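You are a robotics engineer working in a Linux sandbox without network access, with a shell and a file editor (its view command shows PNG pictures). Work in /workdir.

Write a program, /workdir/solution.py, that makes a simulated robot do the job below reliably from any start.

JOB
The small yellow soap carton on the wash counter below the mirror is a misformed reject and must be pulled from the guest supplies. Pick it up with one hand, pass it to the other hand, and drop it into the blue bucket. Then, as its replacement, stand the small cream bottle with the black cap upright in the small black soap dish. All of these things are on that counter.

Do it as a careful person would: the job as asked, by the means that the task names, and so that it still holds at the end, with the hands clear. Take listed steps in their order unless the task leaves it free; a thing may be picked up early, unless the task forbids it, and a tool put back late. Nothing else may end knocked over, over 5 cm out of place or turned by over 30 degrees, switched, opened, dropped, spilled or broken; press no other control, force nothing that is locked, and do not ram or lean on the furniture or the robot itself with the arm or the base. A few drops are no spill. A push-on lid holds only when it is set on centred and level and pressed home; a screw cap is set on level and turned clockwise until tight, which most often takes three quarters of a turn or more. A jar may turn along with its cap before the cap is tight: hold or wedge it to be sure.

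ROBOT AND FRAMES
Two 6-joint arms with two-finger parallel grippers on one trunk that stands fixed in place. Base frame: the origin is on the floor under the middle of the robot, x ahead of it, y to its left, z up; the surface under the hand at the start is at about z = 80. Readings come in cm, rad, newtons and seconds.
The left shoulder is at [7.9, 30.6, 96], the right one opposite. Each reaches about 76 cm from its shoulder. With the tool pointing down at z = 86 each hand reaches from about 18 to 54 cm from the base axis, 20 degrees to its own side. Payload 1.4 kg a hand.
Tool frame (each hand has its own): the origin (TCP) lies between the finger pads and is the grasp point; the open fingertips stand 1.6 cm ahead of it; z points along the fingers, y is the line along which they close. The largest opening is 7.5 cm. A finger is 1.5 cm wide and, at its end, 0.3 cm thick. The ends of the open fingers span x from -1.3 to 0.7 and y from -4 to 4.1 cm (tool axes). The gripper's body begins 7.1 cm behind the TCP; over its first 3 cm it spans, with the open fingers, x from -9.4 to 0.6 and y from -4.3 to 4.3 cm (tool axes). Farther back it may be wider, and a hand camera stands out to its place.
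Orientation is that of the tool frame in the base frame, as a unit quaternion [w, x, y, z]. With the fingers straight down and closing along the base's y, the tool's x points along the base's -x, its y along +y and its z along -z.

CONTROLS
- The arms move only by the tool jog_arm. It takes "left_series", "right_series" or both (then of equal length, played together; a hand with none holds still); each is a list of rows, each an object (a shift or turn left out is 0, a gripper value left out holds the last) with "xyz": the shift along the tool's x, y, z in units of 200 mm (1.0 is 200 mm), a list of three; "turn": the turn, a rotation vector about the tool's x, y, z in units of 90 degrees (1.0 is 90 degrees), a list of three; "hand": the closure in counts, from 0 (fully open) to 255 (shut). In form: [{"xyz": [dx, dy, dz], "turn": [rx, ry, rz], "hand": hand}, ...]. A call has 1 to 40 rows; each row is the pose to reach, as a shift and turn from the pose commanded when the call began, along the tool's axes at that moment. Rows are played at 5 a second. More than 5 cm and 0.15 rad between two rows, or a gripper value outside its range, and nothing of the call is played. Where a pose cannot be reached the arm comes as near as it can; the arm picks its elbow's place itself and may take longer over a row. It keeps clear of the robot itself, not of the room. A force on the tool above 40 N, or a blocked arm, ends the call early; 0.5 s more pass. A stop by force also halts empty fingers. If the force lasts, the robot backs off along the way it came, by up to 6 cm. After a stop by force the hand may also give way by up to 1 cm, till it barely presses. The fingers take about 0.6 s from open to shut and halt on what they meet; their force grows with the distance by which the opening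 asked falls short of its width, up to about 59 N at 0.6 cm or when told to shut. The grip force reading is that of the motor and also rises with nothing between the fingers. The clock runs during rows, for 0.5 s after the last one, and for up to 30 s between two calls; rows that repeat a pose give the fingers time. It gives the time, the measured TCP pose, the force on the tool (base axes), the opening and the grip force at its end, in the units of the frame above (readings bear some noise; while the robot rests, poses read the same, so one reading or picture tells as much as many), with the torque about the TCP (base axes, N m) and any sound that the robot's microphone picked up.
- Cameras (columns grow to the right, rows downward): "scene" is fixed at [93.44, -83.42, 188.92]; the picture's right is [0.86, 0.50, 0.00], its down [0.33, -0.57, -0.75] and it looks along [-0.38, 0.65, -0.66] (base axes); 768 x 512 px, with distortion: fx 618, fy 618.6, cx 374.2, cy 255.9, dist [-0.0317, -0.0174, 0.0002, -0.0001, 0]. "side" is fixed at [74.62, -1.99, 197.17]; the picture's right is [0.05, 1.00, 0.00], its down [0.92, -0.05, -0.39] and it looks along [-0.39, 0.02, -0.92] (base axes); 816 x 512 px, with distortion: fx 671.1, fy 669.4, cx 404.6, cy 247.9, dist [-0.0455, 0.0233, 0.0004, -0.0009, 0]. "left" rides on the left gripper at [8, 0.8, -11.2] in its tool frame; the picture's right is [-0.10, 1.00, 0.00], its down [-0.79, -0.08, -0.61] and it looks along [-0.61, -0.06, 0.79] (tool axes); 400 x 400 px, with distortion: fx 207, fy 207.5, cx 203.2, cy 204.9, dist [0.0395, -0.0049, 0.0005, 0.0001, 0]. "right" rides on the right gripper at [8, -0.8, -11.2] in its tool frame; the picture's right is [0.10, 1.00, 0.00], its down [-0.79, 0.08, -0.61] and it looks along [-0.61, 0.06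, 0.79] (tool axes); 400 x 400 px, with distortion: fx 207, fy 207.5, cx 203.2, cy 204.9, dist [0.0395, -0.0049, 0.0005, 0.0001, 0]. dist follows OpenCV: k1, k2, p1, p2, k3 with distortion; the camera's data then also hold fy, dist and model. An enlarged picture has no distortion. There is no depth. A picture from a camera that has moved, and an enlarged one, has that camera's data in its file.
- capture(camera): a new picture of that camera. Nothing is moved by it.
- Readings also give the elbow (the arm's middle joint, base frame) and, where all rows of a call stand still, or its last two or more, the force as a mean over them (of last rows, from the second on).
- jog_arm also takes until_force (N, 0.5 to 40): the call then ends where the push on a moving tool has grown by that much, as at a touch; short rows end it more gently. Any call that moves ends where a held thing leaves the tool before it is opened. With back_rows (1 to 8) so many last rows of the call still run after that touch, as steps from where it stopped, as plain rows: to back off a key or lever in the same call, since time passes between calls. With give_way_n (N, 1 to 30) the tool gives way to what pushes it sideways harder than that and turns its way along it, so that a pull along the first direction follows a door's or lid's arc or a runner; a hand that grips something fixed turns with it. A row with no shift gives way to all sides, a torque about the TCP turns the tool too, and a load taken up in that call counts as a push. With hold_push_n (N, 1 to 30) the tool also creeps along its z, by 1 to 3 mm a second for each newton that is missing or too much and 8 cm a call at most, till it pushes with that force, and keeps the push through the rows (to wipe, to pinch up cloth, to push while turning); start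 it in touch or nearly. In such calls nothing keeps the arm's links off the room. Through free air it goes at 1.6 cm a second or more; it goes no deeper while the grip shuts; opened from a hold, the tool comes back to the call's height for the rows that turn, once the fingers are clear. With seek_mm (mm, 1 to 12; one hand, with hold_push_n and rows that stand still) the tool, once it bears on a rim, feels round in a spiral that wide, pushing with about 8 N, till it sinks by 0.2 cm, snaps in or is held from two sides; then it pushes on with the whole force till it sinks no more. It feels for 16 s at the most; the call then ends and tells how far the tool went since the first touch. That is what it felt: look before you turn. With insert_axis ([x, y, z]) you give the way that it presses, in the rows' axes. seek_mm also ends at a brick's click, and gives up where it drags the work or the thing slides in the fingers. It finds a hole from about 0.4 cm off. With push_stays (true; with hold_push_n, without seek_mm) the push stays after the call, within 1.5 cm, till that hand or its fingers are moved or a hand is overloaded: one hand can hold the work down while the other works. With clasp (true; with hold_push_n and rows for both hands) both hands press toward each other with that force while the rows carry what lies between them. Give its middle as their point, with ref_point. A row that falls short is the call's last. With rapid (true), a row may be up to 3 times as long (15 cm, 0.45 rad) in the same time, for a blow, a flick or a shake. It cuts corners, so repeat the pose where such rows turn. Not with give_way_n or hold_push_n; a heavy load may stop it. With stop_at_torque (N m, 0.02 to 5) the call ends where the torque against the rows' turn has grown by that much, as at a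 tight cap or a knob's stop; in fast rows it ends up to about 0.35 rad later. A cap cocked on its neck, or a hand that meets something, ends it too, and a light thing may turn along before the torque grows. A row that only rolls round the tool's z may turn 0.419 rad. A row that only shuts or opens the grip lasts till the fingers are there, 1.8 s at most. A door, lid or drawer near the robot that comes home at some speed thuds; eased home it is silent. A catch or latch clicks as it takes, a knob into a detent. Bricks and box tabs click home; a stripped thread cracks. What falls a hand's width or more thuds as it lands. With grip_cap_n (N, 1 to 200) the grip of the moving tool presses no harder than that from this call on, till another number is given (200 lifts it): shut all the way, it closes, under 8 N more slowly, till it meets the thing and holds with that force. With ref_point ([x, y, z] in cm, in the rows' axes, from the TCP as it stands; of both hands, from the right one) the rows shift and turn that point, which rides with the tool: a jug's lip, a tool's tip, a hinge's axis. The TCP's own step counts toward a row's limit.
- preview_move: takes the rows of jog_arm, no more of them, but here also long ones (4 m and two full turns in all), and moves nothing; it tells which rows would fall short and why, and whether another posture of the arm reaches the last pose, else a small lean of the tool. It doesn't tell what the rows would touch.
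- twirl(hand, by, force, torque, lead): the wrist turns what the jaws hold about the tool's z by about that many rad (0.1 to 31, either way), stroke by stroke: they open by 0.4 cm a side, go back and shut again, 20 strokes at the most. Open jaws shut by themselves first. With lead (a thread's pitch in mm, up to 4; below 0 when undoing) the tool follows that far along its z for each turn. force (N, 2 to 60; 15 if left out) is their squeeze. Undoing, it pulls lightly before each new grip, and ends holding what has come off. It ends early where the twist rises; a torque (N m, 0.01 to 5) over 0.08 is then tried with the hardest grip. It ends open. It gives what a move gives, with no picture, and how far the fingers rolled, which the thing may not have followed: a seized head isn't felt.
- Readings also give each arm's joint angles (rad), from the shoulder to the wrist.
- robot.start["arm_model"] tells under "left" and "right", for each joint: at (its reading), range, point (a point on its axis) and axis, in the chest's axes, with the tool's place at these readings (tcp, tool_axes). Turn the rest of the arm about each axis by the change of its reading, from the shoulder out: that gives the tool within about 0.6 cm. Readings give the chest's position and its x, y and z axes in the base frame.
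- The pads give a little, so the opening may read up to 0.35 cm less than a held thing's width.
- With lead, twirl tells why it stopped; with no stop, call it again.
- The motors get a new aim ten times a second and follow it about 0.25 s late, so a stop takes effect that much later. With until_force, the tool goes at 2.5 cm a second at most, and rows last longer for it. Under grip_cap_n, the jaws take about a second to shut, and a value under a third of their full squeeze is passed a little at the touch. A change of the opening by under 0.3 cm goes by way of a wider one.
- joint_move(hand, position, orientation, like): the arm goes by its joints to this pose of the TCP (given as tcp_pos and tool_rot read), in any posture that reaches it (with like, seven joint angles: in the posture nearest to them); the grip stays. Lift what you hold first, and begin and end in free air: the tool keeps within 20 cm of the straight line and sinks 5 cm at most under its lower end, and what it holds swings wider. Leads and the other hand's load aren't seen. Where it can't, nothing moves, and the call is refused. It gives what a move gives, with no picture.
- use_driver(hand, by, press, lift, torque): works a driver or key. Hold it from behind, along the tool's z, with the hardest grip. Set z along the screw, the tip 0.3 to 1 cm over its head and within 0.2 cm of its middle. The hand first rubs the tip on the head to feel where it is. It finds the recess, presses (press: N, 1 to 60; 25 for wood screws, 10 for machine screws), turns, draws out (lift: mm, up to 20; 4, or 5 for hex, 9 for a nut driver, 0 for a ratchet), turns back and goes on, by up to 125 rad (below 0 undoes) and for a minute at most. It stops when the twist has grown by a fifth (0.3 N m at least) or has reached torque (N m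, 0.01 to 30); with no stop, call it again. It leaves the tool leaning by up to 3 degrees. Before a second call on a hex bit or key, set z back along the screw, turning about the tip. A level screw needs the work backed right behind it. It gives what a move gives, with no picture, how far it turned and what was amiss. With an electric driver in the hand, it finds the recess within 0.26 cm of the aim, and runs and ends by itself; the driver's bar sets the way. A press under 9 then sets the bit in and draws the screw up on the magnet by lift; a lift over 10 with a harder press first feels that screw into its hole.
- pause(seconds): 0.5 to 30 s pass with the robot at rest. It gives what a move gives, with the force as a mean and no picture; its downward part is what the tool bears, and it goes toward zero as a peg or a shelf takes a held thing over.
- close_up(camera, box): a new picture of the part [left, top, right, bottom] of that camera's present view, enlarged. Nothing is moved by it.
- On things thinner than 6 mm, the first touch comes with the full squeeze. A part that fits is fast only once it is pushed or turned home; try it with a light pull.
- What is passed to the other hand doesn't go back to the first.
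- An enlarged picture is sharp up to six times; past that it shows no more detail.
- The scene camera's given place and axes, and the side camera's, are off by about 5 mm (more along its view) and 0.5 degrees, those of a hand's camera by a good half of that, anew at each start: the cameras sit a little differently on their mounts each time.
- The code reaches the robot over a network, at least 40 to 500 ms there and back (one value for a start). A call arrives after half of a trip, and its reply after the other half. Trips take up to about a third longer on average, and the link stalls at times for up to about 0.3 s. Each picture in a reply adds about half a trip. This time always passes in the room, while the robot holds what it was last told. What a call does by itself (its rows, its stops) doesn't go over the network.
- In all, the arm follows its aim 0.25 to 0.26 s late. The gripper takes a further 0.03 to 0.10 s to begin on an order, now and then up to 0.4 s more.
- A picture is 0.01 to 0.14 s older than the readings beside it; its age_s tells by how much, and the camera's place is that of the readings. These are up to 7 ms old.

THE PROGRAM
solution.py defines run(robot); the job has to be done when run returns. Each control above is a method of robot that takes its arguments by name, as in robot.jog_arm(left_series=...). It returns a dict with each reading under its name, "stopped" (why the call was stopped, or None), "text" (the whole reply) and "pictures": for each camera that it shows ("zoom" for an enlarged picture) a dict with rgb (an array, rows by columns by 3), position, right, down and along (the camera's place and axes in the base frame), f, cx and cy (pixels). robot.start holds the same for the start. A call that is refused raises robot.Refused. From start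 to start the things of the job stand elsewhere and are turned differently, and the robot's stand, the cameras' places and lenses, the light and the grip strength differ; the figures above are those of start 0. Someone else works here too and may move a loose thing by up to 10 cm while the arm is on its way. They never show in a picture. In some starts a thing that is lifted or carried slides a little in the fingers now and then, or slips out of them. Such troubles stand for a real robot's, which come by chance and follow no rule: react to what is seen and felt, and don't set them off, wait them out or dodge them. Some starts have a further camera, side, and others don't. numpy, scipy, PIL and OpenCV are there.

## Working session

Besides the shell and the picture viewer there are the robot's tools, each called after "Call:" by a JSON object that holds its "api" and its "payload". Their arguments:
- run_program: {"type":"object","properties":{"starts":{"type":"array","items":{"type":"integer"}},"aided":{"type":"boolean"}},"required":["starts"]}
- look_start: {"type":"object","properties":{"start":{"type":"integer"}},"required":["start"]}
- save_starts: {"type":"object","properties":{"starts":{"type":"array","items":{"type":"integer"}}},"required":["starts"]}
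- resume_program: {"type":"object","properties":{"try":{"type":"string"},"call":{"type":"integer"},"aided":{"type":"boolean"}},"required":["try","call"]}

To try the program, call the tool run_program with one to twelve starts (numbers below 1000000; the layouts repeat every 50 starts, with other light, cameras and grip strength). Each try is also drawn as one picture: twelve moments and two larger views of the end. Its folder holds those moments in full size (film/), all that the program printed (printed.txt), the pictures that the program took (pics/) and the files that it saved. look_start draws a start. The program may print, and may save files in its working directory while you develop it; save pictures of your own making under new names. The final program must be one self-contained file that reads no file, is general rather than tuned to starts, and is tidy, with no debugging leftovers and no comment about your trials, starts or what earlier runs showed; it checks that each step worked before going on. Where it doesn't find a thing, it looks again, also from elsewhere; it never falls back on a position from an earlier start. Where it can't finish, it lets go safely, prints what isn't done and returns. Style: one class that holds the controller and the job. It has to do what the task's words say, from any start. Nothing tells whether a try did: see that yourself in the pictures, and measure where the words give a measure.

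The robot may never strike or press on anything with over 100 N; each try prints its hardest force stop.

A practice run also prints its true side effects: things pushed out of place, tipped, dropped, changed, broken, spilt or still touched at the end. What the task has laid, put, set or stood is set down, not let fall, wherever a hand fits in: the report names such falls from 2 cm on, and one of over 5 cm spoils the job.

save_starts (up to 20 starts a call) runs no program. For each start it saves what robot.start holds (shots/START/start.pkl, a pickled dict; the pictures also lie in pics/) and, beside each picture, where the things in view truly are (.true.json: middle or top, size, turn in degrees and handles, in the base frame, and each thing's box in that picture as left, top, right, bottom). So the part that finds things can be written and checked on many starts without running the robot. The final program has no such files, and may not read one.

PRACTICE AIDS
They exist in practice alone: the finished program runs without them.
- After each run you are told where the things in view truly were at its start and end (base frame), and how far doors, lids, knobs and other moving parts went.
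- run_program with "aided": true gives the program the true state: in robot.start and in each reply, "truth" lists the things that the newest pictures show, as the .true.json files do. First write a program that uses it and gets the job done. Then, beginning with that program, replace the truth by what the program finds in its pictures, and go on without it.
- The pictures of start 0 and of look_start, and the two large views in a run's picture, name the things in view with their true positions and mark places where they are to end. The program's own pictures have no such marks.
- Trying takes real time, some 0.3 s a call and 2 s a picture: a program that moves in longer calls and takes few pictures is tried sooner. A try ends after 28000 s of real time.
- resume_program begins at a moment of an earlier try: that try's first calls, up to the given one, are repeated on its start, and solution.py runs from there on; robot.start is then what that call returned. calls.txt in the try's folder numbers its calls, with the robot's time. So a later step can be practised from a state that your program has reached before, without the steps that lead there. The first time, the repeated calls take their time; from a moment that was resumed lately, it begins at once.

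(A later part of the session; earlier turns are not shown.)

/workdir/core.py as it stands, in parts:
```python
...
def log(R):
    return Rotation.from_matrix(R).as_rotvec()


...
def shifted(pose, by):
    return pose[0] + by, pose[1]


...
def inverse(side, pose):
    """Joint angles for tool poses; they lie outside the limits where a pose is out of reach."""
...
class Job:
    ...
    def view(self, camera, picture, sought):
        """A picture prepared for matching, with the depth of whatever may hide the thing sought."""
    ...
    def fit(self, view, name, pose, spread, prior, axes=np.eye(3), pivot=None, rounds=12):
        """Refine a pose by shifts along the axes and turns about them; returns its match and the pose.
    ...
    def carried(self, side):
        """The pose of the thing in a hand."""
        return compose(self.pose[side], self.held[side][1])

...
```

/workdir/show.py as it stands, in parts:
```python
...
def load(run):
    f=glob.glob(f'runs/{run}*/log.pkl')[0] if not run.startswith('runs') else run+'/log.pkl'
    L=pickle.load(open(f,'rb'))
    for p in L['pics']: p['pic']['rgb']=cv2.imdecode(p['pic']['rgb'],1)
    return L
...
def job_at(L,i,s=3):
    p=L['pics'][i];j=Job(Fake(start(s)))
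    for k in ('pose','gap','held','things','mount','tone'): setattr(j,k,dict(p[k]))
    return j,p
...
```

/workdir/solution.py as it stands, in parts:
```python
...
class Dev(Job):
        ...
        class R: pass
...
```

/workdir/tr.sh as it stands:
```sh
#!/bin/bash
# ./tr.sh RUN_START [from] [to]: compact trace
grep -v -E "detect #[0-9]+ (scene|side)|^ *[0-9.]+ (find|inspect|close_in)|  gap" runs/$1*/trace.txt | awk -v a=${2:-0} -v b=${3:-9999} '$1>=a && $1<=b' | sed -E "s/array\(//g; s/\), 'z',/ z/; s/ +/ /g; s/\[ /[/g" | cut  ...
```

Call:
{"api": "run_program", "payload": {"starts": [14,15,16,17,18,19], "aided": true}}

```text
start 14: the program ran to its end; ended at 293 s after 83 calls; force stops 0; side effects: none; picture: runs/012_start14/film.png
truly, at the start (base frame, cm): soap box middle [44.9, -14.8, 80.8], turned -96.0 degrees; bucket middle [55.6, 16.5, 93.2], turned 86.0 degrees; shower gel bottle middle [58.8, -13.2, 84.5], turned -15.0 degrees; soap dish top [54.2, -29.1, 80.5], turned 87.0 degrees; soap dish middle [54.2, -29.1, 80.8], turned 87.0 degrees; bottle cap middle [58.8, -13.2, 88.6], turned -15.0 degrees; towel ring middle [36.0, -45.0, 67.0], turned to 0.0 degrees (shut 0.0, open 100.0); bucket handle middle [68.8, 15.6, 103.8], turned to 93.0 degrees (shut 93.0, open -93.0)
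truly, at the end (base frame, cm): soap box middle [49.6, -15.6, 80.8], turned -162.0 degrees; bucket middle [55.6, 16.5, 93.2], turned 86.0 degrees; shower gel bottle middle [58.8, -13.2, 84.5], turned -15.0 degrees; soap dish top [54.2, -29.1, 80.5], turned 87.0 degrees; soap dish middle [54.2, -29.1, 80.8], turned 87.0 degrees; bottle cap middle [58.8, -13.2, 88.6], turned -15.0 degrees; towel ring middle [36.0, -45.0, 67.0], turned to 0.0 degrees (shut 0.0, open 100.0)
truly, parts that move: towel ring turns from 0 (shut) to 100 (open) degrees: 0 at the start, 0 to 0 on the way, 0 at the end; bucket handle turns from 93 (shut) to -93 (open) degrees: 93 at the start, 93 to 93 on the way, 93 at the end; right cupboard door turns from 0 (shut) to 100 (open) degrees: 0 at the start, 0 to 0 on the way, 0 at the end
Setback: the left hand does not see the carton
Setback: the left hand does not see the carton
Setback: the left hand does not see the carton
Setback: the left hand does not see the carton
Setback: the left hand does not see the carton
Setback: the left hand does not see the carton
Setback: the left hand does not see the carton
Setback: the left hand does not see the carton
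Setback: the left hand does not see the carton
Setback: the left hand does not see the carton
Setback: the left hand does not see the carton
Setback: the left hand does not see the carton
Not done: pass the carton to the other hand
Not done: drop the carton into the bucket
Not done: stand the bottle in the soap dish
END 293.0 passed False discarded False placed False pics 38

start 15: the program ran to its end; ended at 170 s after 86 calls; force stops 0; side effects: none; picture: runs/012_start15/film.png
truly, at the start (base frame, cm): soap box middle [46.2, -21.8, 80.8], turned 4.0 degrees; bucket middle [58.4, 12.8, 93.2], turned -89.0 degrees; shower gel bottle middle [66.4, -5.9, 84.5], turned 140.0 degrees; soap dish top [64.3, -19.8, 80.5], turned 34.0 degrees; bucket handle middle [45.1, 12.7, 103.8], turned to 93.0 degrees (shut 93.0, open -93.0); soap dish middle [64.3, -19.8, 80.8], turned 34.0 degrees; towel ring middle [36.0, -50.0, 67.0], turned to 0.0 degrees (shut 0.0, open 100.0); bottle cap middle [66.4, -5.9, 88.6], turned 140.0 degrees
truly, at the end (base frame, cm): soap box middle [51.9, 14.6, 82.5], turned 139.0 degrees; bucket middle [58.4, 12.8, 93.2], turned -89.0 degrees; shower gel bottle middle [64.6, -19.5, 85.0], turned 137.0 degrees; soap dish top [64.3, -19.8, 80.5], turned 34.0 degrees; bucket handle middle [45.1, 12.7, 103.8], turned to 93.0 degrees (shut 93.0, open -93.0); bottle cap middle [64.6, -19.5, 89.1], turned 137.0 degrees; towel ring middle [36.0, -50.0, 67.0], turned to 0.0 degrees (shut 0.0, open 100.0); soap dish middle [64.3, -19.8, 80.8], turned 34.0 degrees
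truly, parts that move: bucket handle turns from 93 (shut) to -93 (open) degrees: 93 at the start, 93 to 93 on the way, 93 at the end; towel ring turns from 0 (shut) to 100 (open) degrees: 0 at the start, 0 to 0 on the way, 0 at the end; right cupboard door turns from 0 (shut) to 100 (open) degrees: 0 at the start, 0 to 0 on the way, 0 at the end; basin stopper slides from 0 (shut) to 13 (open) mm: 13 at the start, 13 to 13 on the way, 13 at the end
END 170.3 passed True discarded True placed True pics 42

start 16: the program ran to its end; ended at 350 s after 210 calls; force stops 0; side effects: none; picture: runs/012_start16/film.png
truly, at the start (base frame, cm): soap box middle [49.9, 1.5, 80.8], turned 0.0 degrees; bucket middle [51.4, 26.2, 93.2], turned -102.0 degrees; shower gel bottle middle [62.2, -4.5, 84.5], turned 144.0 degrees; soap dish top [45.1, -20.9, 80.5], turned 168.0 degrees; soap dish middle [45.1, -20.9, 80.8], turned 168.0 degrees; bucket handle middle [38.4, 28.8, 103.8], turned to 93.0 degrees (shut 93.0, open -93.0); towel ring middle [31.0, -40.0, 67.0], turned to 0.0 degrees (shut 0.0, open 100.0); bottle cap middle [62.2, -4.5, 88.6], turned 144.0 degrees; round tray middle [79.2, -34.5, 81.5], turned -90.0 degrees
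truly, at the end (base frame, cm): soap box middle [51.5, 26.3, 82.5], turned 18.0 degrees; bucket middle [51.4, 26.2, 93.2], turned -101.0 degrees; shower gel bottle middle [45.0, -20.8, 85.0], turned 145.0 degrees; soap dish top [45.1, -20.9, 80.5], turned 168.0 degrees; bucket handle middle [38.4, 28.8, 103.8], turned to 93.0 degrees (shut 93.0, open -93.0); bottle cap middle [45.0, -20.8, 89.1], turned 145.0 degrees; soap dish middle [45.1, -20.9, 80.8], turned 168.0 degrees; towel ring middle [31.0, -40.0, 67.0], turned to 0.0 degrees (shut 0.0, open 100.0)
truly, parts that move: bucket handle turns from 93 (shut) to -93 (open) degrees: 93 at the start, 93 to 93 on the way, 93 at the end; towel ring turns from 0 (shut) to 100 (open) degrees: 0 at the start, 0 to 0 on the way, 0 at the end; basin stopper slides from 0 (shut) to 13 (open) mm: 13 at the start, 13 to 13 on the way, 13 at the end
Setback: the thing has moved
Setback: the thing has moved
Setback: the thing has moved
Setback: the thing has moved
Setback: the thing has moved
Setback: the thing has moved
Setback: the thing has moved
Setback: the thing has moved
END 350.1 passed True discarded True placed True pics 102

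start 17: the program ran to its end; ended at 188 s after 97 calls; force stops 0; side effects: none; picture: runs/012_start17/film.png
truly, at the start (base frame, cm): soap box middle [58.3, 3.5, 80.8], turned 60.0 degrees; bucket middle [57.3, 24.5, 93.2], turned 170.0 degrees; shower gel bottle middle [62.6, -10.0, 84.5], turned 52.0 degrees; soap dish top [50.9, -21.4, 80.5], turned -84.0 degrees; soap dish middle [50.9, -21.4, 80.8], turned -84.0 degrees; towel ring middle [36.0, -40.0, 67.0], turned to 0.0 degrees (shut 0.0, open 100.0); bucket handle middle [59.6, 37.6, 103.8], turned to 93.0 degrees (shut 93.0, open -93.0); bottle cap middle [62.6, -10.0, 88.6], turned 52.0 degrees; squeegee middle [75.3, 56.8, 81.2], turned 90.0 degrees; top drawer middle [63.2, 50.2, 58.0], slid to 0.0 (shut 0.0, open 38.0); cleaning cloth middle [83.6, -34.5, 81.8], its own corners [[82.1, -26.4, 80.7], [83.5, -38.7, 81.4], [83.6, -33.8, 83.1], [83.0, -29.6, 80.9]], 35% lying open
truly, at the end (base frame, cm): soap box middle [51.8, 20.9, 82.5], turned -132.0 degrees; bucket middle [57.3, 24.5, 93.2], turned 170.0 degrees; shower gel bottle middle [51.0, -21.3, 85.0], turned 52.0 degrees; soap dish top [50.9, -21.4, 80.5], turned -84.0 degrees; bottle cap middle [51.0, -21.3, 89.1], turned 52.0 degrees; soap dish middle [50.9, -21.4, 80.8], turned -84.0 degrees; bucket handle middle [59.6, 37.6, 103.8], turned to 93.0 degrees (shut 93.0, open -93.0); towel ring middle [36.0, -40.0, 67.0], turned to 0.0 degrees (shut 0.0, open 100.0)
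truly, parts that move: towel ring turns from 0 (shut) to 100 (open) degrees: 0 at the start, 0 to 0 on the way, 0 at the end; bucket handle turns from 93 (shut) to -93 (open) degrees: 93 at the start, 93 to 93 on the way, 93 at the end; top drawer slides from 0 (shut) to 380 (open) mm: 0 at the start, 0 to 0 on the way, 0 at the end; left cupboard door turns from 0 (shut) to 100 (open) degrees: 0 at the start, 0 to 0 on the way, 0 at the end; basin stopper slides from 0 (shut) to 13 (open) mm: 13 at the start, 13 to 13 on the way, 13 at the end
Setback: the right hand does not see the carton where it was
END 187.8 passed True discarded True placed True pics 46

start 18: the program ran to its end; ended at 208 s after 107 calls; force stops 0; side effects: none; picture: runs/012_start18/film.png
truly, at the start (base frame, cm): soap box middle [52.7, -0.4, 80.8], turned 115.0 degrees; bucket middle [58.1, 19.4, 93.2], turned 2.0 degrees; shower gel bottle middle [60.5, -2.5, 84.5], turned 3.0 degrees; soap dish top [58.8, -21.7, 80.5], turned -149.0 degrees; soap dish middle [58.8, -21.7, 80.8], turned -149.0 degrees; towel ring middle [41.0, -45.0, 67.0], turned to 0.0 degrees (shut 0.0, open 100.0); bottle cap middle [60.5, -2.5, 88.6], turned 3.0 degrees; bucket handle middle [58.5, 6.1, 103.8], turned to 93.0 degrees (shut 93.0, open -93.0)
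truly, at the end (base frame, cm): soap box middle [59.1, 19.3, 82.5], turned 152.0 degrees; bucket middle [58.1, 19.4, 93.2], turned 2.0 degrees; shower gel bottle middle [59.4, -21.8, 85.0], turned 2.0 degrees; soap dish top [58.8, -21.7, 80.5], turned -150.0 degrees; bottle cap middle [59.4, -21.8, 89.1], turned 2.0 degrees; soap dish middle [58.8, -21.7, 80.8], turned -150.0 degrees; towel ring middle [41.0, -45.0, 67.0], turned to 0.0 degrees (shut 0.0, open 100.0)
truly, parts that move: towel ring turns from 0 (shut) to 100 (open) degrees: 0 at the start, 0 to 0 on the way, 0 at the end; bucket handle turns from 93 (shut) to -93 (open) degrees: 93 at the start, 93 to 93 on the way, 93 at the end; left cupboard door turns from 0 (shut) to 100 (open) degrees: 0 at the start, 0 to 0 on the way, 0 at the end
Setback: the right hand did not get to its place
END 207.9 passed True discarded True placed True pics 50

start 19: the program ran to its end; ended at 189 s after 84 calls; force stops 0; side effects: none; picture: runs/012_start19/film.png
truly, at the start (base frame, cm): soap box middle [63.1, -8.2, 80.8], turned 125.0 degrees; bucket middle [59.8, 28.6, 93.2], turned 0.0 degrees; shower gel bottle middle [63.7, 6.7, 84.5], turned 176.0 degrees; soap dish top [45.6, -21.0, 80.5], turned -8.0 degrees; soap dish middle [45.6, -21.0, 80.8], turned -8.0 degrees; towel ring middle [36.0, -40.0, 67.0], turned to 0.0 degrees (shut 0.0, open 100.0); bucket handle middle [59.7, 15.3, 103.8], turned to 93.0 degrees (shut 93.0, open -93.0); bottle cap middle [63.7, 6.7, 88.6], turned 176.0 degrees; cleaning cloth middle [83.6, -34.5, 81.8], its own corners [[82.1, -26.4, 80.7], [83.5, -38.7, 81.4], [83.6, -33.8, 83.1], [83.0, -29.6, 80.9]], 35% lying open
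truly, at the end (base frame, cm): soap box middle [66.0, 26.0, 82.5], turned 166.0 degrees; bucket middle [59.8, 28.6, 93.2], turned 0.0 degrees; shower gel bottle middle [46.2, -21.2, 85.0], turned 175.0 degrees; soap dish top [45.6, -21.0, 80.5], turned -8.0 degrees; bottle cap middle [46.2, -21.2, 89.1], turned 175.0 degrees; soap dish middle [45.6, -21.0, 80.8], turned -8.0 degrees; towel ring middle [36.0, -40.0, 67.0], turned to 0.0 degrees (shut 0.0, open 100.0); bucket handle middle [59.7, 15.3, 103.8], turned to 93.0 degrees (shut 93.0, open -93.0)
truly, parts that move: towel ring turns from 0 (shut) to 100 (open) degrees: 0 at the start, 0 to 0 on the way, 0 at the end; bucket handle turns from 93 (shut) to -93 (open) degrees: 93 at the start, 93 to 93 on the way, 93 at the end; basin stopper slides from 0 (shut) to 13 (open) mm: 13 at the start, 13 to 13 on the way, 13 at the end
END 188.4 passed True discarded True placed True pics 39
```

```bash
cd /workdir; ./tr.sh 012_start14 20 105 | cut -c1-125; echo; grep -n "!!" runs/012_start1[678]/trace.txt; python show.py 012_start14 9-16 hand
```

```text
 20.8 move right at [44.7 -16.15 85.08] off [0.07 -0.02 0.08] 0.3 F [-1. 0.8 2. ]
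 20.8 detect #10 right carton 0.98 [44.99 -14.54 80.82] err [0.09 0.26 0.02] swing [1. 1.7 0. ]
 23.1 move right at [44.72 -16.23 82.01] off [-0.03 -0.03 0.19] 0.4 F [-0.8 1.3 1.8]
 23.1 detect #11 right carton 0.90 [44.91 -14.44 80.71] err [0.01 0.36 -0.09] swing [2. 0.5 -0. ]
 23.1 grasp right carton ([44.9 , -14.39, 80.78] z [0.01, -0.04, 1. ])) 4.2
 29.4 move right at [44.47 -16.31 87.43] off [-0.3 -0.08 -0.37] 1.2 F [0.5 1.3 -3.3]
 29.4 fit #12 right carton 0.84 [44.45 -14.45 86.48] err [0.05 0.35 0.08] swing [-1.2 0.9 0.1]
 29.4 fit #12 right carton 0.85 [44.5 -14.72 86.6 ] err [0.1 0.08 0.2 ] swing [-1.9 0.9 0.1]
 29.4 grip [-0.91 0.15 1.87] [0. -145. 1.] true [-0.62 0.15 1.71] tilt 1
 29.4 hand_over
 29.4 travel right ([48.99, -12.97, 89.49] z [0. , 0.74, -0.67]))
 34.3 fit #13 right carton 0.91 [49.18 -10.84 89.39] err [-0.02 0.46 0.29] swing [-1.3 -1.8 -0.3]
 34.3 grip [-0.89 0.12 1.86] [0. -144. -2.] true [-0.41 0.05 1.69] tilt 12
 34.3 open left 4.6
 35.8 travel left ([43.05, -6.84, 90.59] z [0.91, -0.38, -0.14]))
 53.7 fit #14 left carton 0.00 [49. -10.72 88.28] err [-0.2 0.78 -0.22] swing [0.2 -0.2 -0. ]
 53.7 !! the left hand does not see the carton
 53.7 hand_over
 53.7 travel right ([48.45, -13.19, 90.44] z [0.1 , 0.87, -0.48]))
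 64.3 fit #15 right carton 0.90 [48.6 -11.02 90.77] err [0.1 0.48 0.37] swing [0.4 -0.2 -0.1]
 64.3 grip [-0.99 0.11 1.91] [0. -145. -2.] true [-0.42 0.15 1.66] tilt 26
 64.3 open left 4.6
 64.3 travel left ([42.31, -7.21, 92.15] z [0.92, -0.37, -0.11]))
 70.1 fit #16 left carton -0.00 [48.62 -10.71 90.55] err [0.12 0.79 0.15] swing [0.3 0.1 -0. ]
 70.1 !! the left hand does not see the carton
 70.1 hand_over
 70.1 travel right ([46.7 , -13.16, 89.31] z [0.02, 0.88, -0.48]))
 80.1 fit #17 right carton 0.88 [46.99 -11.29 89.43] err [0.09 0.31 0.33] swing [-0.2 -0.6 -0.3]
 80.1 grip [-0.82 0.1 1.78] [0. -145. -3.] true [-0.38 0.03 1.67] tilt 28
 80.1 open left 4.6
 80.1 travel left ([41.78, -6.99, 92.63] z [0.81, -0.44, -0.38]))
 89.2 fit #18 left carton 0.01 [46.94 -11.24 89.39] err [0.04 0.26 0.39] swing [-0.4 -0.1 0. ]
 89.2 !! the left hand does not see the carton
 89.2 hand_over
 89.2 travel right ([48.56, -13.82, 89.68] z [0.04, 0.75, -0.67]))
 96.1 fit #19 right carton 0.90 [48.75 -11.84 89.06] err [0.05 0.36 0.16] swing [0.9 0.2 -0.1]
 96.1 grip [-0.83 0.07 1.76] [1. -145. -3.] true [-0.44 0. 1.6 ] tilt 15
 96.1 open left 4.6
 96.1 travel left ([43.11, -7.24, 90.86] z [0.86, -0.47, -0.21]))
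 102.6 fit #20 left carton -0.01 [48.46 -11.69 89.11] err [-0.24 0.41 0.21] swing [-0.4 0. -0. ]
 102.6 !! the left hand does not see the carton
 102.6 hand_over
 102.6 travel right ([49.3 , -15.82, 89.44] z [0.05, 0.78, -0.62]))

runs/012_start16/trace.txt:39:  35.0 !! the thing has moved
runs/012_start16/trace.txt:67:  55.5 !! the thing has moved
runs/012_start16/trace.txt:94:  74.1 !! the thing has moved
runs/012_start16/trace.txt:123:  97.0 !! the thing has moved
runs/012_start16/trace.txt:149: 114.1 !! the thing has moved
runs/012_start16/trace.txt:186: 144.5 !! the thing has moved
runs/012_start16/trace.txt:215: 167.9 !! the thing has moved
runs/012_start16/trace.txt:243: 188.2 !! the thing has moved
runs/012_start17/trace.txt:35:  27.7 !! the right hand does not see the carton where it was
runs/012_start18/trace.txt:123: 146.1 !! the right hand did not get to its place
```

View /workdir/v/m1.png

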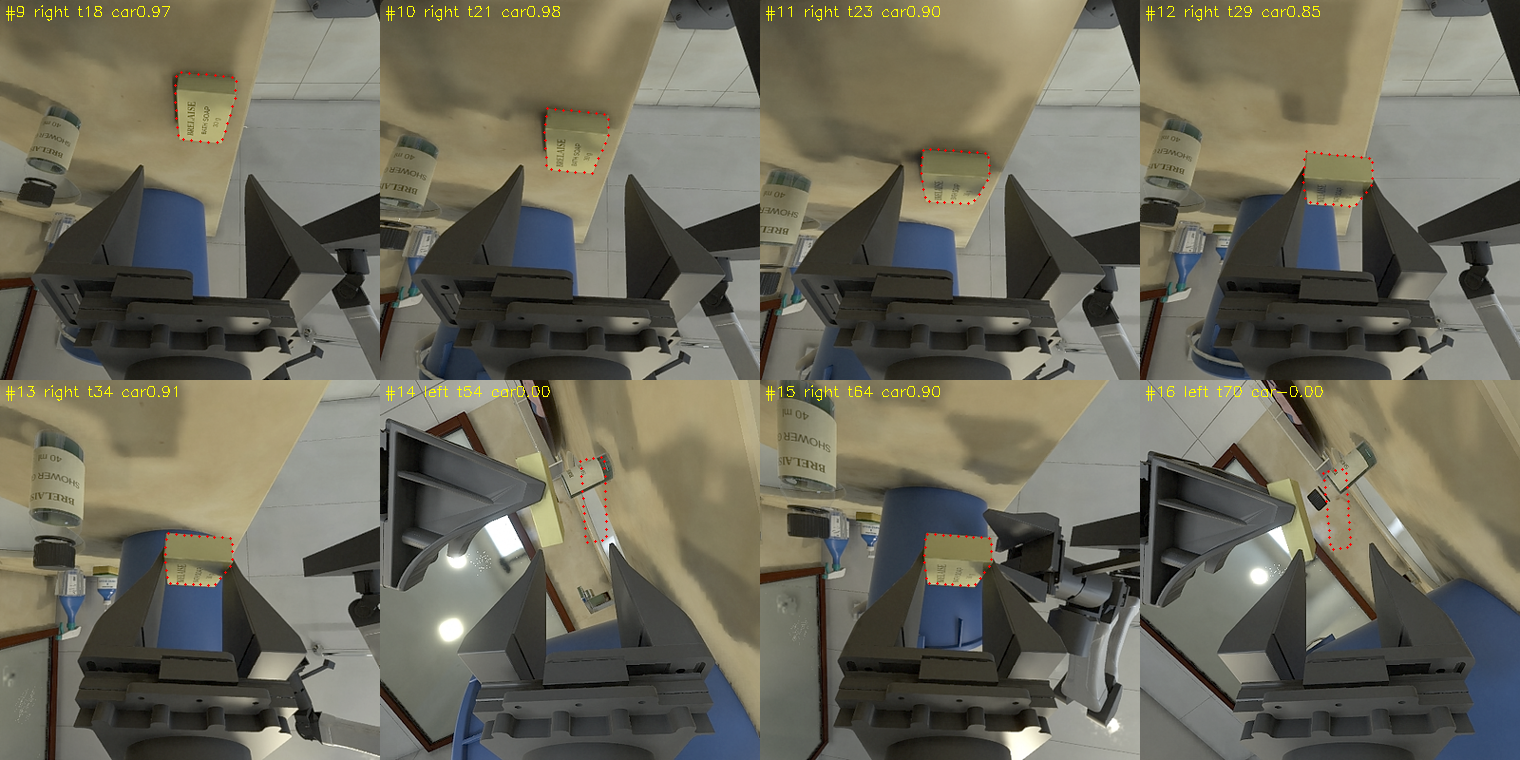

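```bash
cd /workdir && export OMP_NUM_THREADS=1 OPENBLAS_NUM_THREADS=1 && cat > t_b.py <<'E'
from show import *
import os
# how far the carton is seen from where expected in the first left picture of each pass
for run in sorted(r for r in os.listdir('runs') if r[:3] in ('008','009','011','012')):
    L=load('runs/'+run);n=0
    for i,p in enumerate(L['pics']):
        if p['cam']=='left' and 'right' in p['held'] and p['held']['right'][0]=='carton' and 'left' not in p['held']:
            j,p=job_at(L,i);v=j.view('left',p['pic'],'carton');E=j.carried('right');R=j.pose['left'][1]
            best=max((j.fit(v,'carton',shifted(E,R@np.array([0,dy,0])),[1.2,1.0,.8,.08,.08,.08],[2,2,2,.15,.15,.15],R) for dy in (-4,-2,0,2,4)),key=lambda r:r[0])
            q=inverse('left',j.pose['left'])
            print(run,i,'%.2f'%best[0],'shift',((best[1][0]-E[0])@R).round(1),'rot',np.degrees(log(best[1][1]@E[1].T)@R).round(0),'q',q.round(2),'mount',j.mount['left'].round(1));n+=1
            if run!='012_start14' or n>2: break
E
time python t_b.py; ls runs/012_start14/film; grep -E "move left" runs/012_start14/trace.txt | head -5
```

```text
008_start0 16 0.92 shift [ 0.  -0.4  1.3] rot [-4. -0.  2.] q [-0.28  0.2   1.34  0.36  0.65 -0.56] mount [ 0.3  0.5 -0.5]
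008_start12 16 0.86 shift [-0.1 -1.  -0.7] rot [ 3. -5. -1.] q [-1.07  0.89  1.72 -1.04 -0.86 -1.1 ] mount [0.  0.  0.1]
008_start3 16 0.85 shift [-0.3  1.7  1.5] rot [-3.  0.  2.] q [-0.62  0.51  2.13 -0.71 -0.01 -1.32] mount [ 0.4 -0.  -0. ]
009_start2 16 0.90 shift [-0.4  0.5  1.6] rot [-1. -5.  5.] q [-0.75  0.53  2.08 -0.62 -0.33 -1.74] mount [ 0.  -0.2  0.3]
009_start4 17 0.90 shift [0.6 0.3 1.3] rot [-6.  5. -2.] q [-0.8   0.73  2.   -1.05 -0.28 -1.23] mount [ 0.1 -0.1  0. ]
009_start5 19 0.77 shift [0.5 1.9 1.9] rot [-2.  4. -6.] q [-0.67  0.43  1.8  -0.27  0.12 -0.71] mount [-0.2 -0.2  0.7]
009_start6 16 0.72 shift [-1.1 -2.4  0.2] rot [ 4.  0. -1.] q [-0.77  0.86  1.96 -1.21 -0.19 -1.35] mount [-0.4 -0.2  0.3]
009_start7 21 0.92 shift [ 0.7 -1.4 -0.7] rot [-2.  4. -3.] q [-0.71  0.66  2.04 -1.04 -0.08 -1.27] mount [-0.1 -0.2  0.1]
009_start8 16 0.83 shift [ 0.6 -0.2  0.3] rot [ -2. -13.   2.] q [-0.55  0.72  1.99 -0.96  0.38 -1.15] mount [ 0.3 -0.  -0.3]
009_start9 17 0.77 shift [ 0.  -1.1 -0.4] rot [ 5. -1.  3.] q [-0.6   0.66  2.18 -1.12  0.1  -1.25] mount [ 0.4 -0.1 -0.6]
011_start1 19 0.72 shift [-0.1 -0.4  0.4] rot [-2. -7.  0.] q [-0.73  0.65  2.12 -1.   -0.04 -1.42] mount [ 0.  -0.4 -0. ]
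011_start10 26 0.83 shift [0.4 1.4 1.9] rot [-3. -0.  2.] q [-0.77  0.69  2.1  -1.12 -0.1  -1.02] mount [0.1 0.2 0.1]
011_start11 28 0.84 shift [ 0.  -0.9 -0.3] rot [3. 3. 2.] q [-0.94  0.77  2.14 -1.27 -0.59 -1.33] mount [0.2 0.1 0.1]
011_start12 36 0.81 shift [-0.4 -1.  -0.3] rot [-2. -2. -3.] q [-1.07  0.97  1.6  -1.07 -0.83 -1.13] mount [ 0.  -0.   0.1]
011_start13 18 0.84 shift [-0.3 -0.4  0.3] rot [-1. -7.  6.] q [-0.83  0.6   1.38  0.15 -0.18 -1.45] mount [-0.1 -0.2 -0. ]
011_start2 18 0.85 shift [-0.6  1.5  1.8] rot [-8.  1. -2.] q [-0.65  0.55  2.25 -1.    0.02 -1.42] mount [-0.  -0.2  0.3]
012_start14 14 0.69 shift [ 0.8 -3.3 -2. ] rot [ 4. -0. -3.] q [-0.84  0.62  2.31 -1.22 -0.44 -1.46] mount [-0.4 -0.3  0.4]
012_start14 16 0.64 shift [-2.3 -3.7  0.5] rot [ 2.  1. -5.] q [-0.89  0.55  2.31 -1.15 -0.51 -1.19] mount [-0.4 -0.3  0.4]
012_start14 18 0.63 shift [-2.  -3.4  0.4] rot [ 0.  0. -7.] q [-0.81  0.36  2.23 -0.6  -0.29 -1.37] mount [-0.4 -0.3  0.4]
012_start15 15 0.91 shift [-0.5  0.4  1. ] rot [ 0. -8.  0.] q [-0.89  0.7   2.2  -1.21 -0.52 -1.4 ] mount [0.2 0.  0.2]
012_start16 75 0.88 shift [-1.1  1.6  0.6] rot [-5. 25.  6.] q [-0.59  0.66  2.11 -1.06  0.27 -0.74] mount [ 0.   0.3 -0.1]
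012_start17 20 0.85 shift [ 0.6 -0.7 -0.3] rot [-0. -5. 12.] q [-0.63  0.65  1.26  0.59  0.04 -1.36] mount [-0.1  0.1  0.1]
012_start18 17 0.72 shift [ 1.  -2.5 -1.3] rot [-0.  7.  3.] q [-0.64  0.54  2.25 -0.99  0.03 -1.34] mount [-0.3  0.3  0.3]
012_start19 14 0.71 shift [ 0.5 -1.3  0.5] rot [ 0.  0. -1.] q [-0.49  0.84  2.06 -1.3   0.48 -1.27] mount [ 0.3 -0.1 -0. ]
00_0s.png
01_18s.png
02_36s.png
03_54s.png
04_70s.png
05_96s.png
06_111s.png
07_147s.png
08_181s.png
09_215s.png
10_267s.png
11_293s.png
real	0m19.379s
user	0m18.802s
sys	0m0.382s
```

View /workdir/runs/012_start14/film.png

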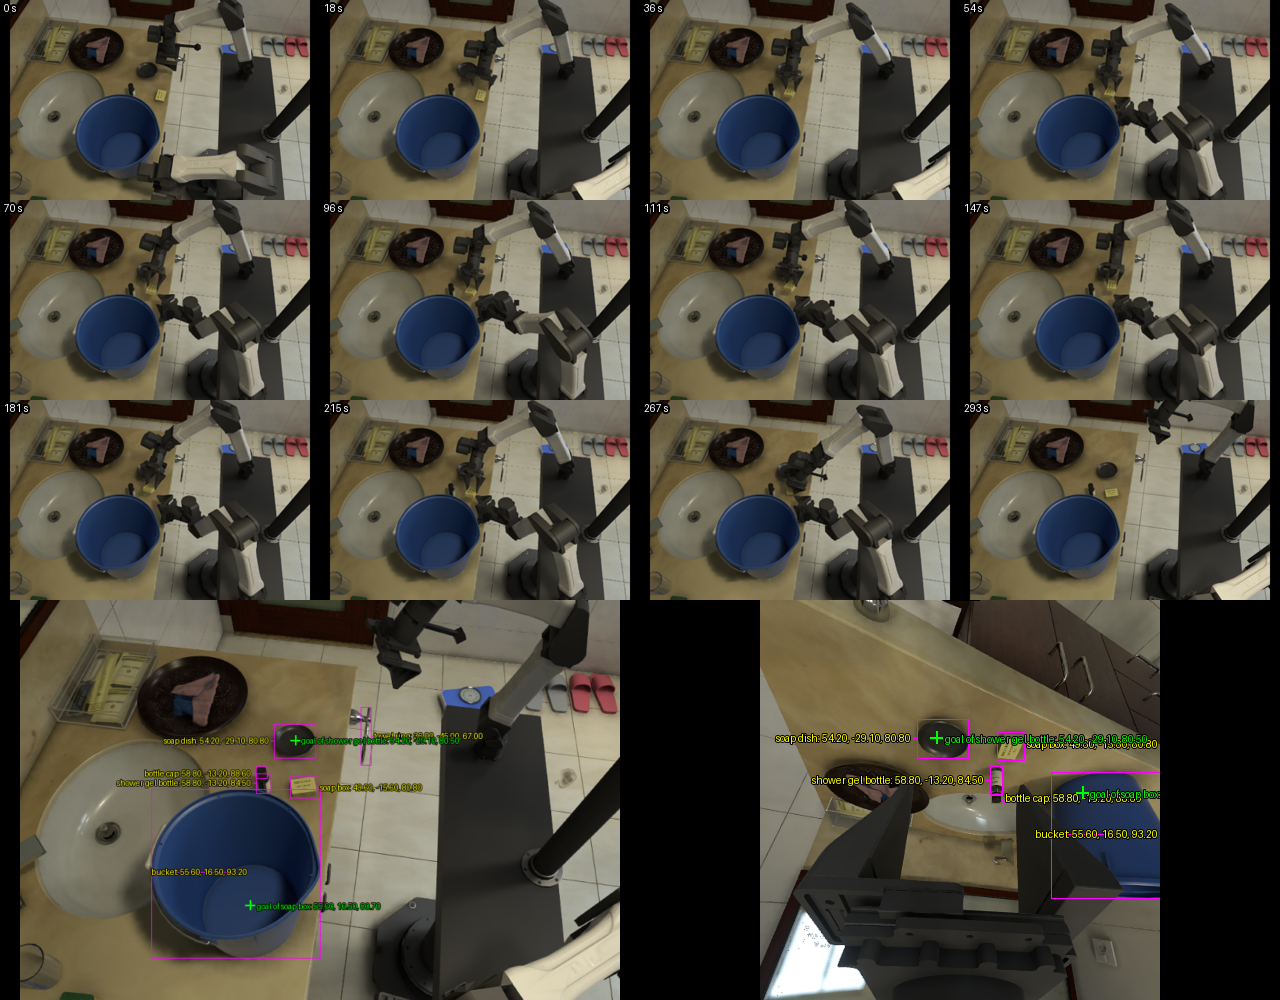

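```bash
cd /workdir && ./tr.sh 012_start16 14 58 | grep -v -E "travel left|open"; echo; ./tr.sh 012_start17 18 38 | grep -v -E "travel left|open"; echo; ./tr.sh 012_start18 120 147 | grep -v -E "travel left|open"; python show.py 012_start16 8-19 hand crop
```

```text
 22.4 detect #8 right carton 0.88 [49.59 2.05 81.38] err [-0.31 0.55 0.58] swing [5. 0.8 0. ]
 22.4 detect #9 right carton 0.90 [49.53 2.01 81.43] err [-0.37 0.51 0.63] swing [4.9 0.7 -0. ]
 25.6 move right at [47.71 2.6 85.2 ] off [0.06 -0.08 -0.03] 0.7 F [-0.4 0.5 1.3]
 25.6 detect #10 right carton 0.90 [49.79 1.9 81.12] err [-0.11 0.4 0.32] swing [4. -0.1 0. ]
 27.6 move right at [47.74 2.19 84.38] off [-0.25 -0.03 -0.54] 0.5 F [4. 3.4 -0.4]
 29.4 move right at [47.89 2.08 84.71] off [-0.1 -0.14 -0.21] 0.7 F [-0.2 -0.5 -2.5]
 31.2 move right at [48.06 2.38 85.04] off [0.07 0.16 0.12] 0.2 F [2.7 2.2 -0.7]
 31.2 detect #11 right carton 0.84 [49.88 1.97 81.25] err [-0.02 0.47 0.45] swing [4.4 0.4 -0. ]
 33.2 move right at [48.18 2.29 82.61] off [0.13 0.01 0.47] 0.7 F [-3.2 -2.4 1.8]
 35.0 move right at [48.03 2.27 82.1 ] off [-0.02 -0.01 -0.04] 0.1 F [-4.1 -3.4 0.9]
 35.0 detect #12 right carton 0.71 [53.58 1.89 79.75] err [3.68 0.39 -1.05] swing [6. 0.6 0. ]
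 35.0 !! the thing has moved
 38.7 move right at [47.64 2.51 88.41] off [-0.01 -0.17 -0.4 ] 0.5 F [1.2 0.1 -2. ]
 38.7 pick right carton
 38.7 travel right ([48.06, 2.63, 88.26] z [0.71, -0.01, -0.71]))
 46.5 move right at [47.99 2.8 88.15] off [-0.07 0.17 -0.11] 0.3 F [1. -0.3 1.4]
 46.5 detect #15 right carton 0.85 [49.58 2.11 81.29] err [-0.32 0.61 0.49] swing [4.5 0.3 -0. ]
 46.5 detect #16 right carton 0.88 [49.56 2.09 81.28] err [-0.34 0.59 0.48] swing [4.6 0.1 0. ]
 49.7 move right at [47.7 2.69 85.05] off [-0.05 0.02 -0.03] 0.6 F [0.2 1.4 1.3]
 49.7 detect #17 right carton 0.88 [49.85 1.8 81.16] err [-0.05 0.3 0.36] swing [4.1 0.4 -0. ]
 51.7 move right at [48.02 2.1 84.73] off [0.01 -0.05 -0.21] 0.3 F [-0.2 1. 0.6]
 51.7 detect #18 right carton 0.83 [49.88 1.85 81.2 ] err [-0.02 0.35 0.4 ] swing [2.8 0.3 -0. ]
 53.8 move right at [48.01 2.12 82.36] off [-0.05 0.03 0.26] 0.6 F [-1. -0.2 1.3]
 55.5 move right at [48.06 2.19 82.21] off [0. 0.1 0.11] 0.4 F [-1.1 -0.7 2.2]
 55.5 detect #19 right carton 0.69 [53.5 1.95 79.71] err [3.6 0.45 -1.09] swing [4.7 0.6 0. ]
 55.5 !! the thing has moved

 21.1 move right at [57.46 1.73 88.45] off [0.31 -0.02 0.19] 0.8 F [0.2 0.6 1. ]
 21.1 detect #8 right carton 0.93 [58.47 3.54 80.82] err [0.17 0.04 0.02] swing [0.4 2.2 0. ]
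 21.1 detect #9 right carton 0.95 [58.51 3.52 80.8 ] err [0.21 0.02 0. ] swing [0.8 2.4 0. ]
 24.1 move right at [56.98 2.02 84.49] off [-0.28 -0.05 -0.15] 0.6 F [-0.1 -0.7 2.1]
 25.9 move right at [57.48 2.03 84.39] off [0.22 -0.04 -0.25] 0.4 F [-5.3 -2.1 -0.3]
 27.7 move right at [56.78 1.96 83.94] off [-0.48 -0.11 -0.7 ] 1.3 F [1.2 0.1 -1. ]
 27.7 detect #10 right carton 0.00 [58.2 3.68 80.8 ] err [7.6 -4.12 -0. ] swing [0. 0.1 -0. ]
 27.7 !! the right hand does not see the carton where it was
 30.2 move right at [57.45 2. 88.16] off [0.19 -0.07 -0.05] 0.3 F [-1.2 -0.6 -2.2]
 30.2 travel right ([32., -32., 106.] z [0.41, 0.15, -0.9 ]))

 123.6 detect #27 right bottle 0.47 [60.51 -1.4 85.59] err [0.01 1.1 1.09] swing [-0.1 -1.9 0. ]
 123.6 detect #28 right bottle 0.49 [60.51 -1.44 85.68] err [0.01 1.06 1.18] swing [-0.5 -1.7 0. ]
 129.5 move right at [58.21 -4.23 86.32] off [-0.16 0.33 -0.06] 0.5 F [-5.5 -3.2 -0.5]
 131.4 move right at [58.49 -4.55 86.24] off [0.12 0.01 -0.14] 0.5 F [1.5 0.8 -1.1]
 131.4 detect #29 right bottle 0.60 [60.74 -1.76 85.8 ] err [0.24 0.74 1.3 ] swing [-0.6 -2. 0. ]
 133.9 move right at [60.55 -1.86 85.6 ] off [-0.11 0.07 0.26] 0.5 F [-7.5 -3. 0.4]
 135.7 move right at [60.74 -1.92 85.41] off [0.08 0.01 0.07] 0.4 F [-1.4 -0.5 1. ]
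 135.7 detect #30 right bottle 0.40 [60.44 -1.84 85.65] err [-0.06 0.66 1.15] swing [-0.7 -2.6 0. ]
 138.8 move right at [60.22 -2.04 84.57] off [-0.12 -0.04 -0.56] 0.5 F [5.9 2.7 -0.6]
 140.6 move right at [60.2 -2.13 85.01] off [-0.14 -0.13 -0.12] 0.4 F [3. 1.6 -1.7]
 140.6 detect #31 right bottle 0.45 [61.01 -1.18 85.65] err [0.51 1.32 1.15] swing [-2.2 1.6 0. ]
 144.3 move right at [61.06 -1.34 85.86] off [0.16 0. 0.76] 0.9 F [-7.9 -2.8 -0.1]
 146.1 move right at [60.93 -1.34 85.18] off [0.03 0. 0.08] 0.2 F [-2.7 -1.4 0.7]
 146.1 detect #32 right bottle 0.42 [60.47 -1.76 85.57] err [-0.03 0.74 1.07] swing [-0.6 -2.6 0. ]
 146.1 !! the right hand did not get to its place
```

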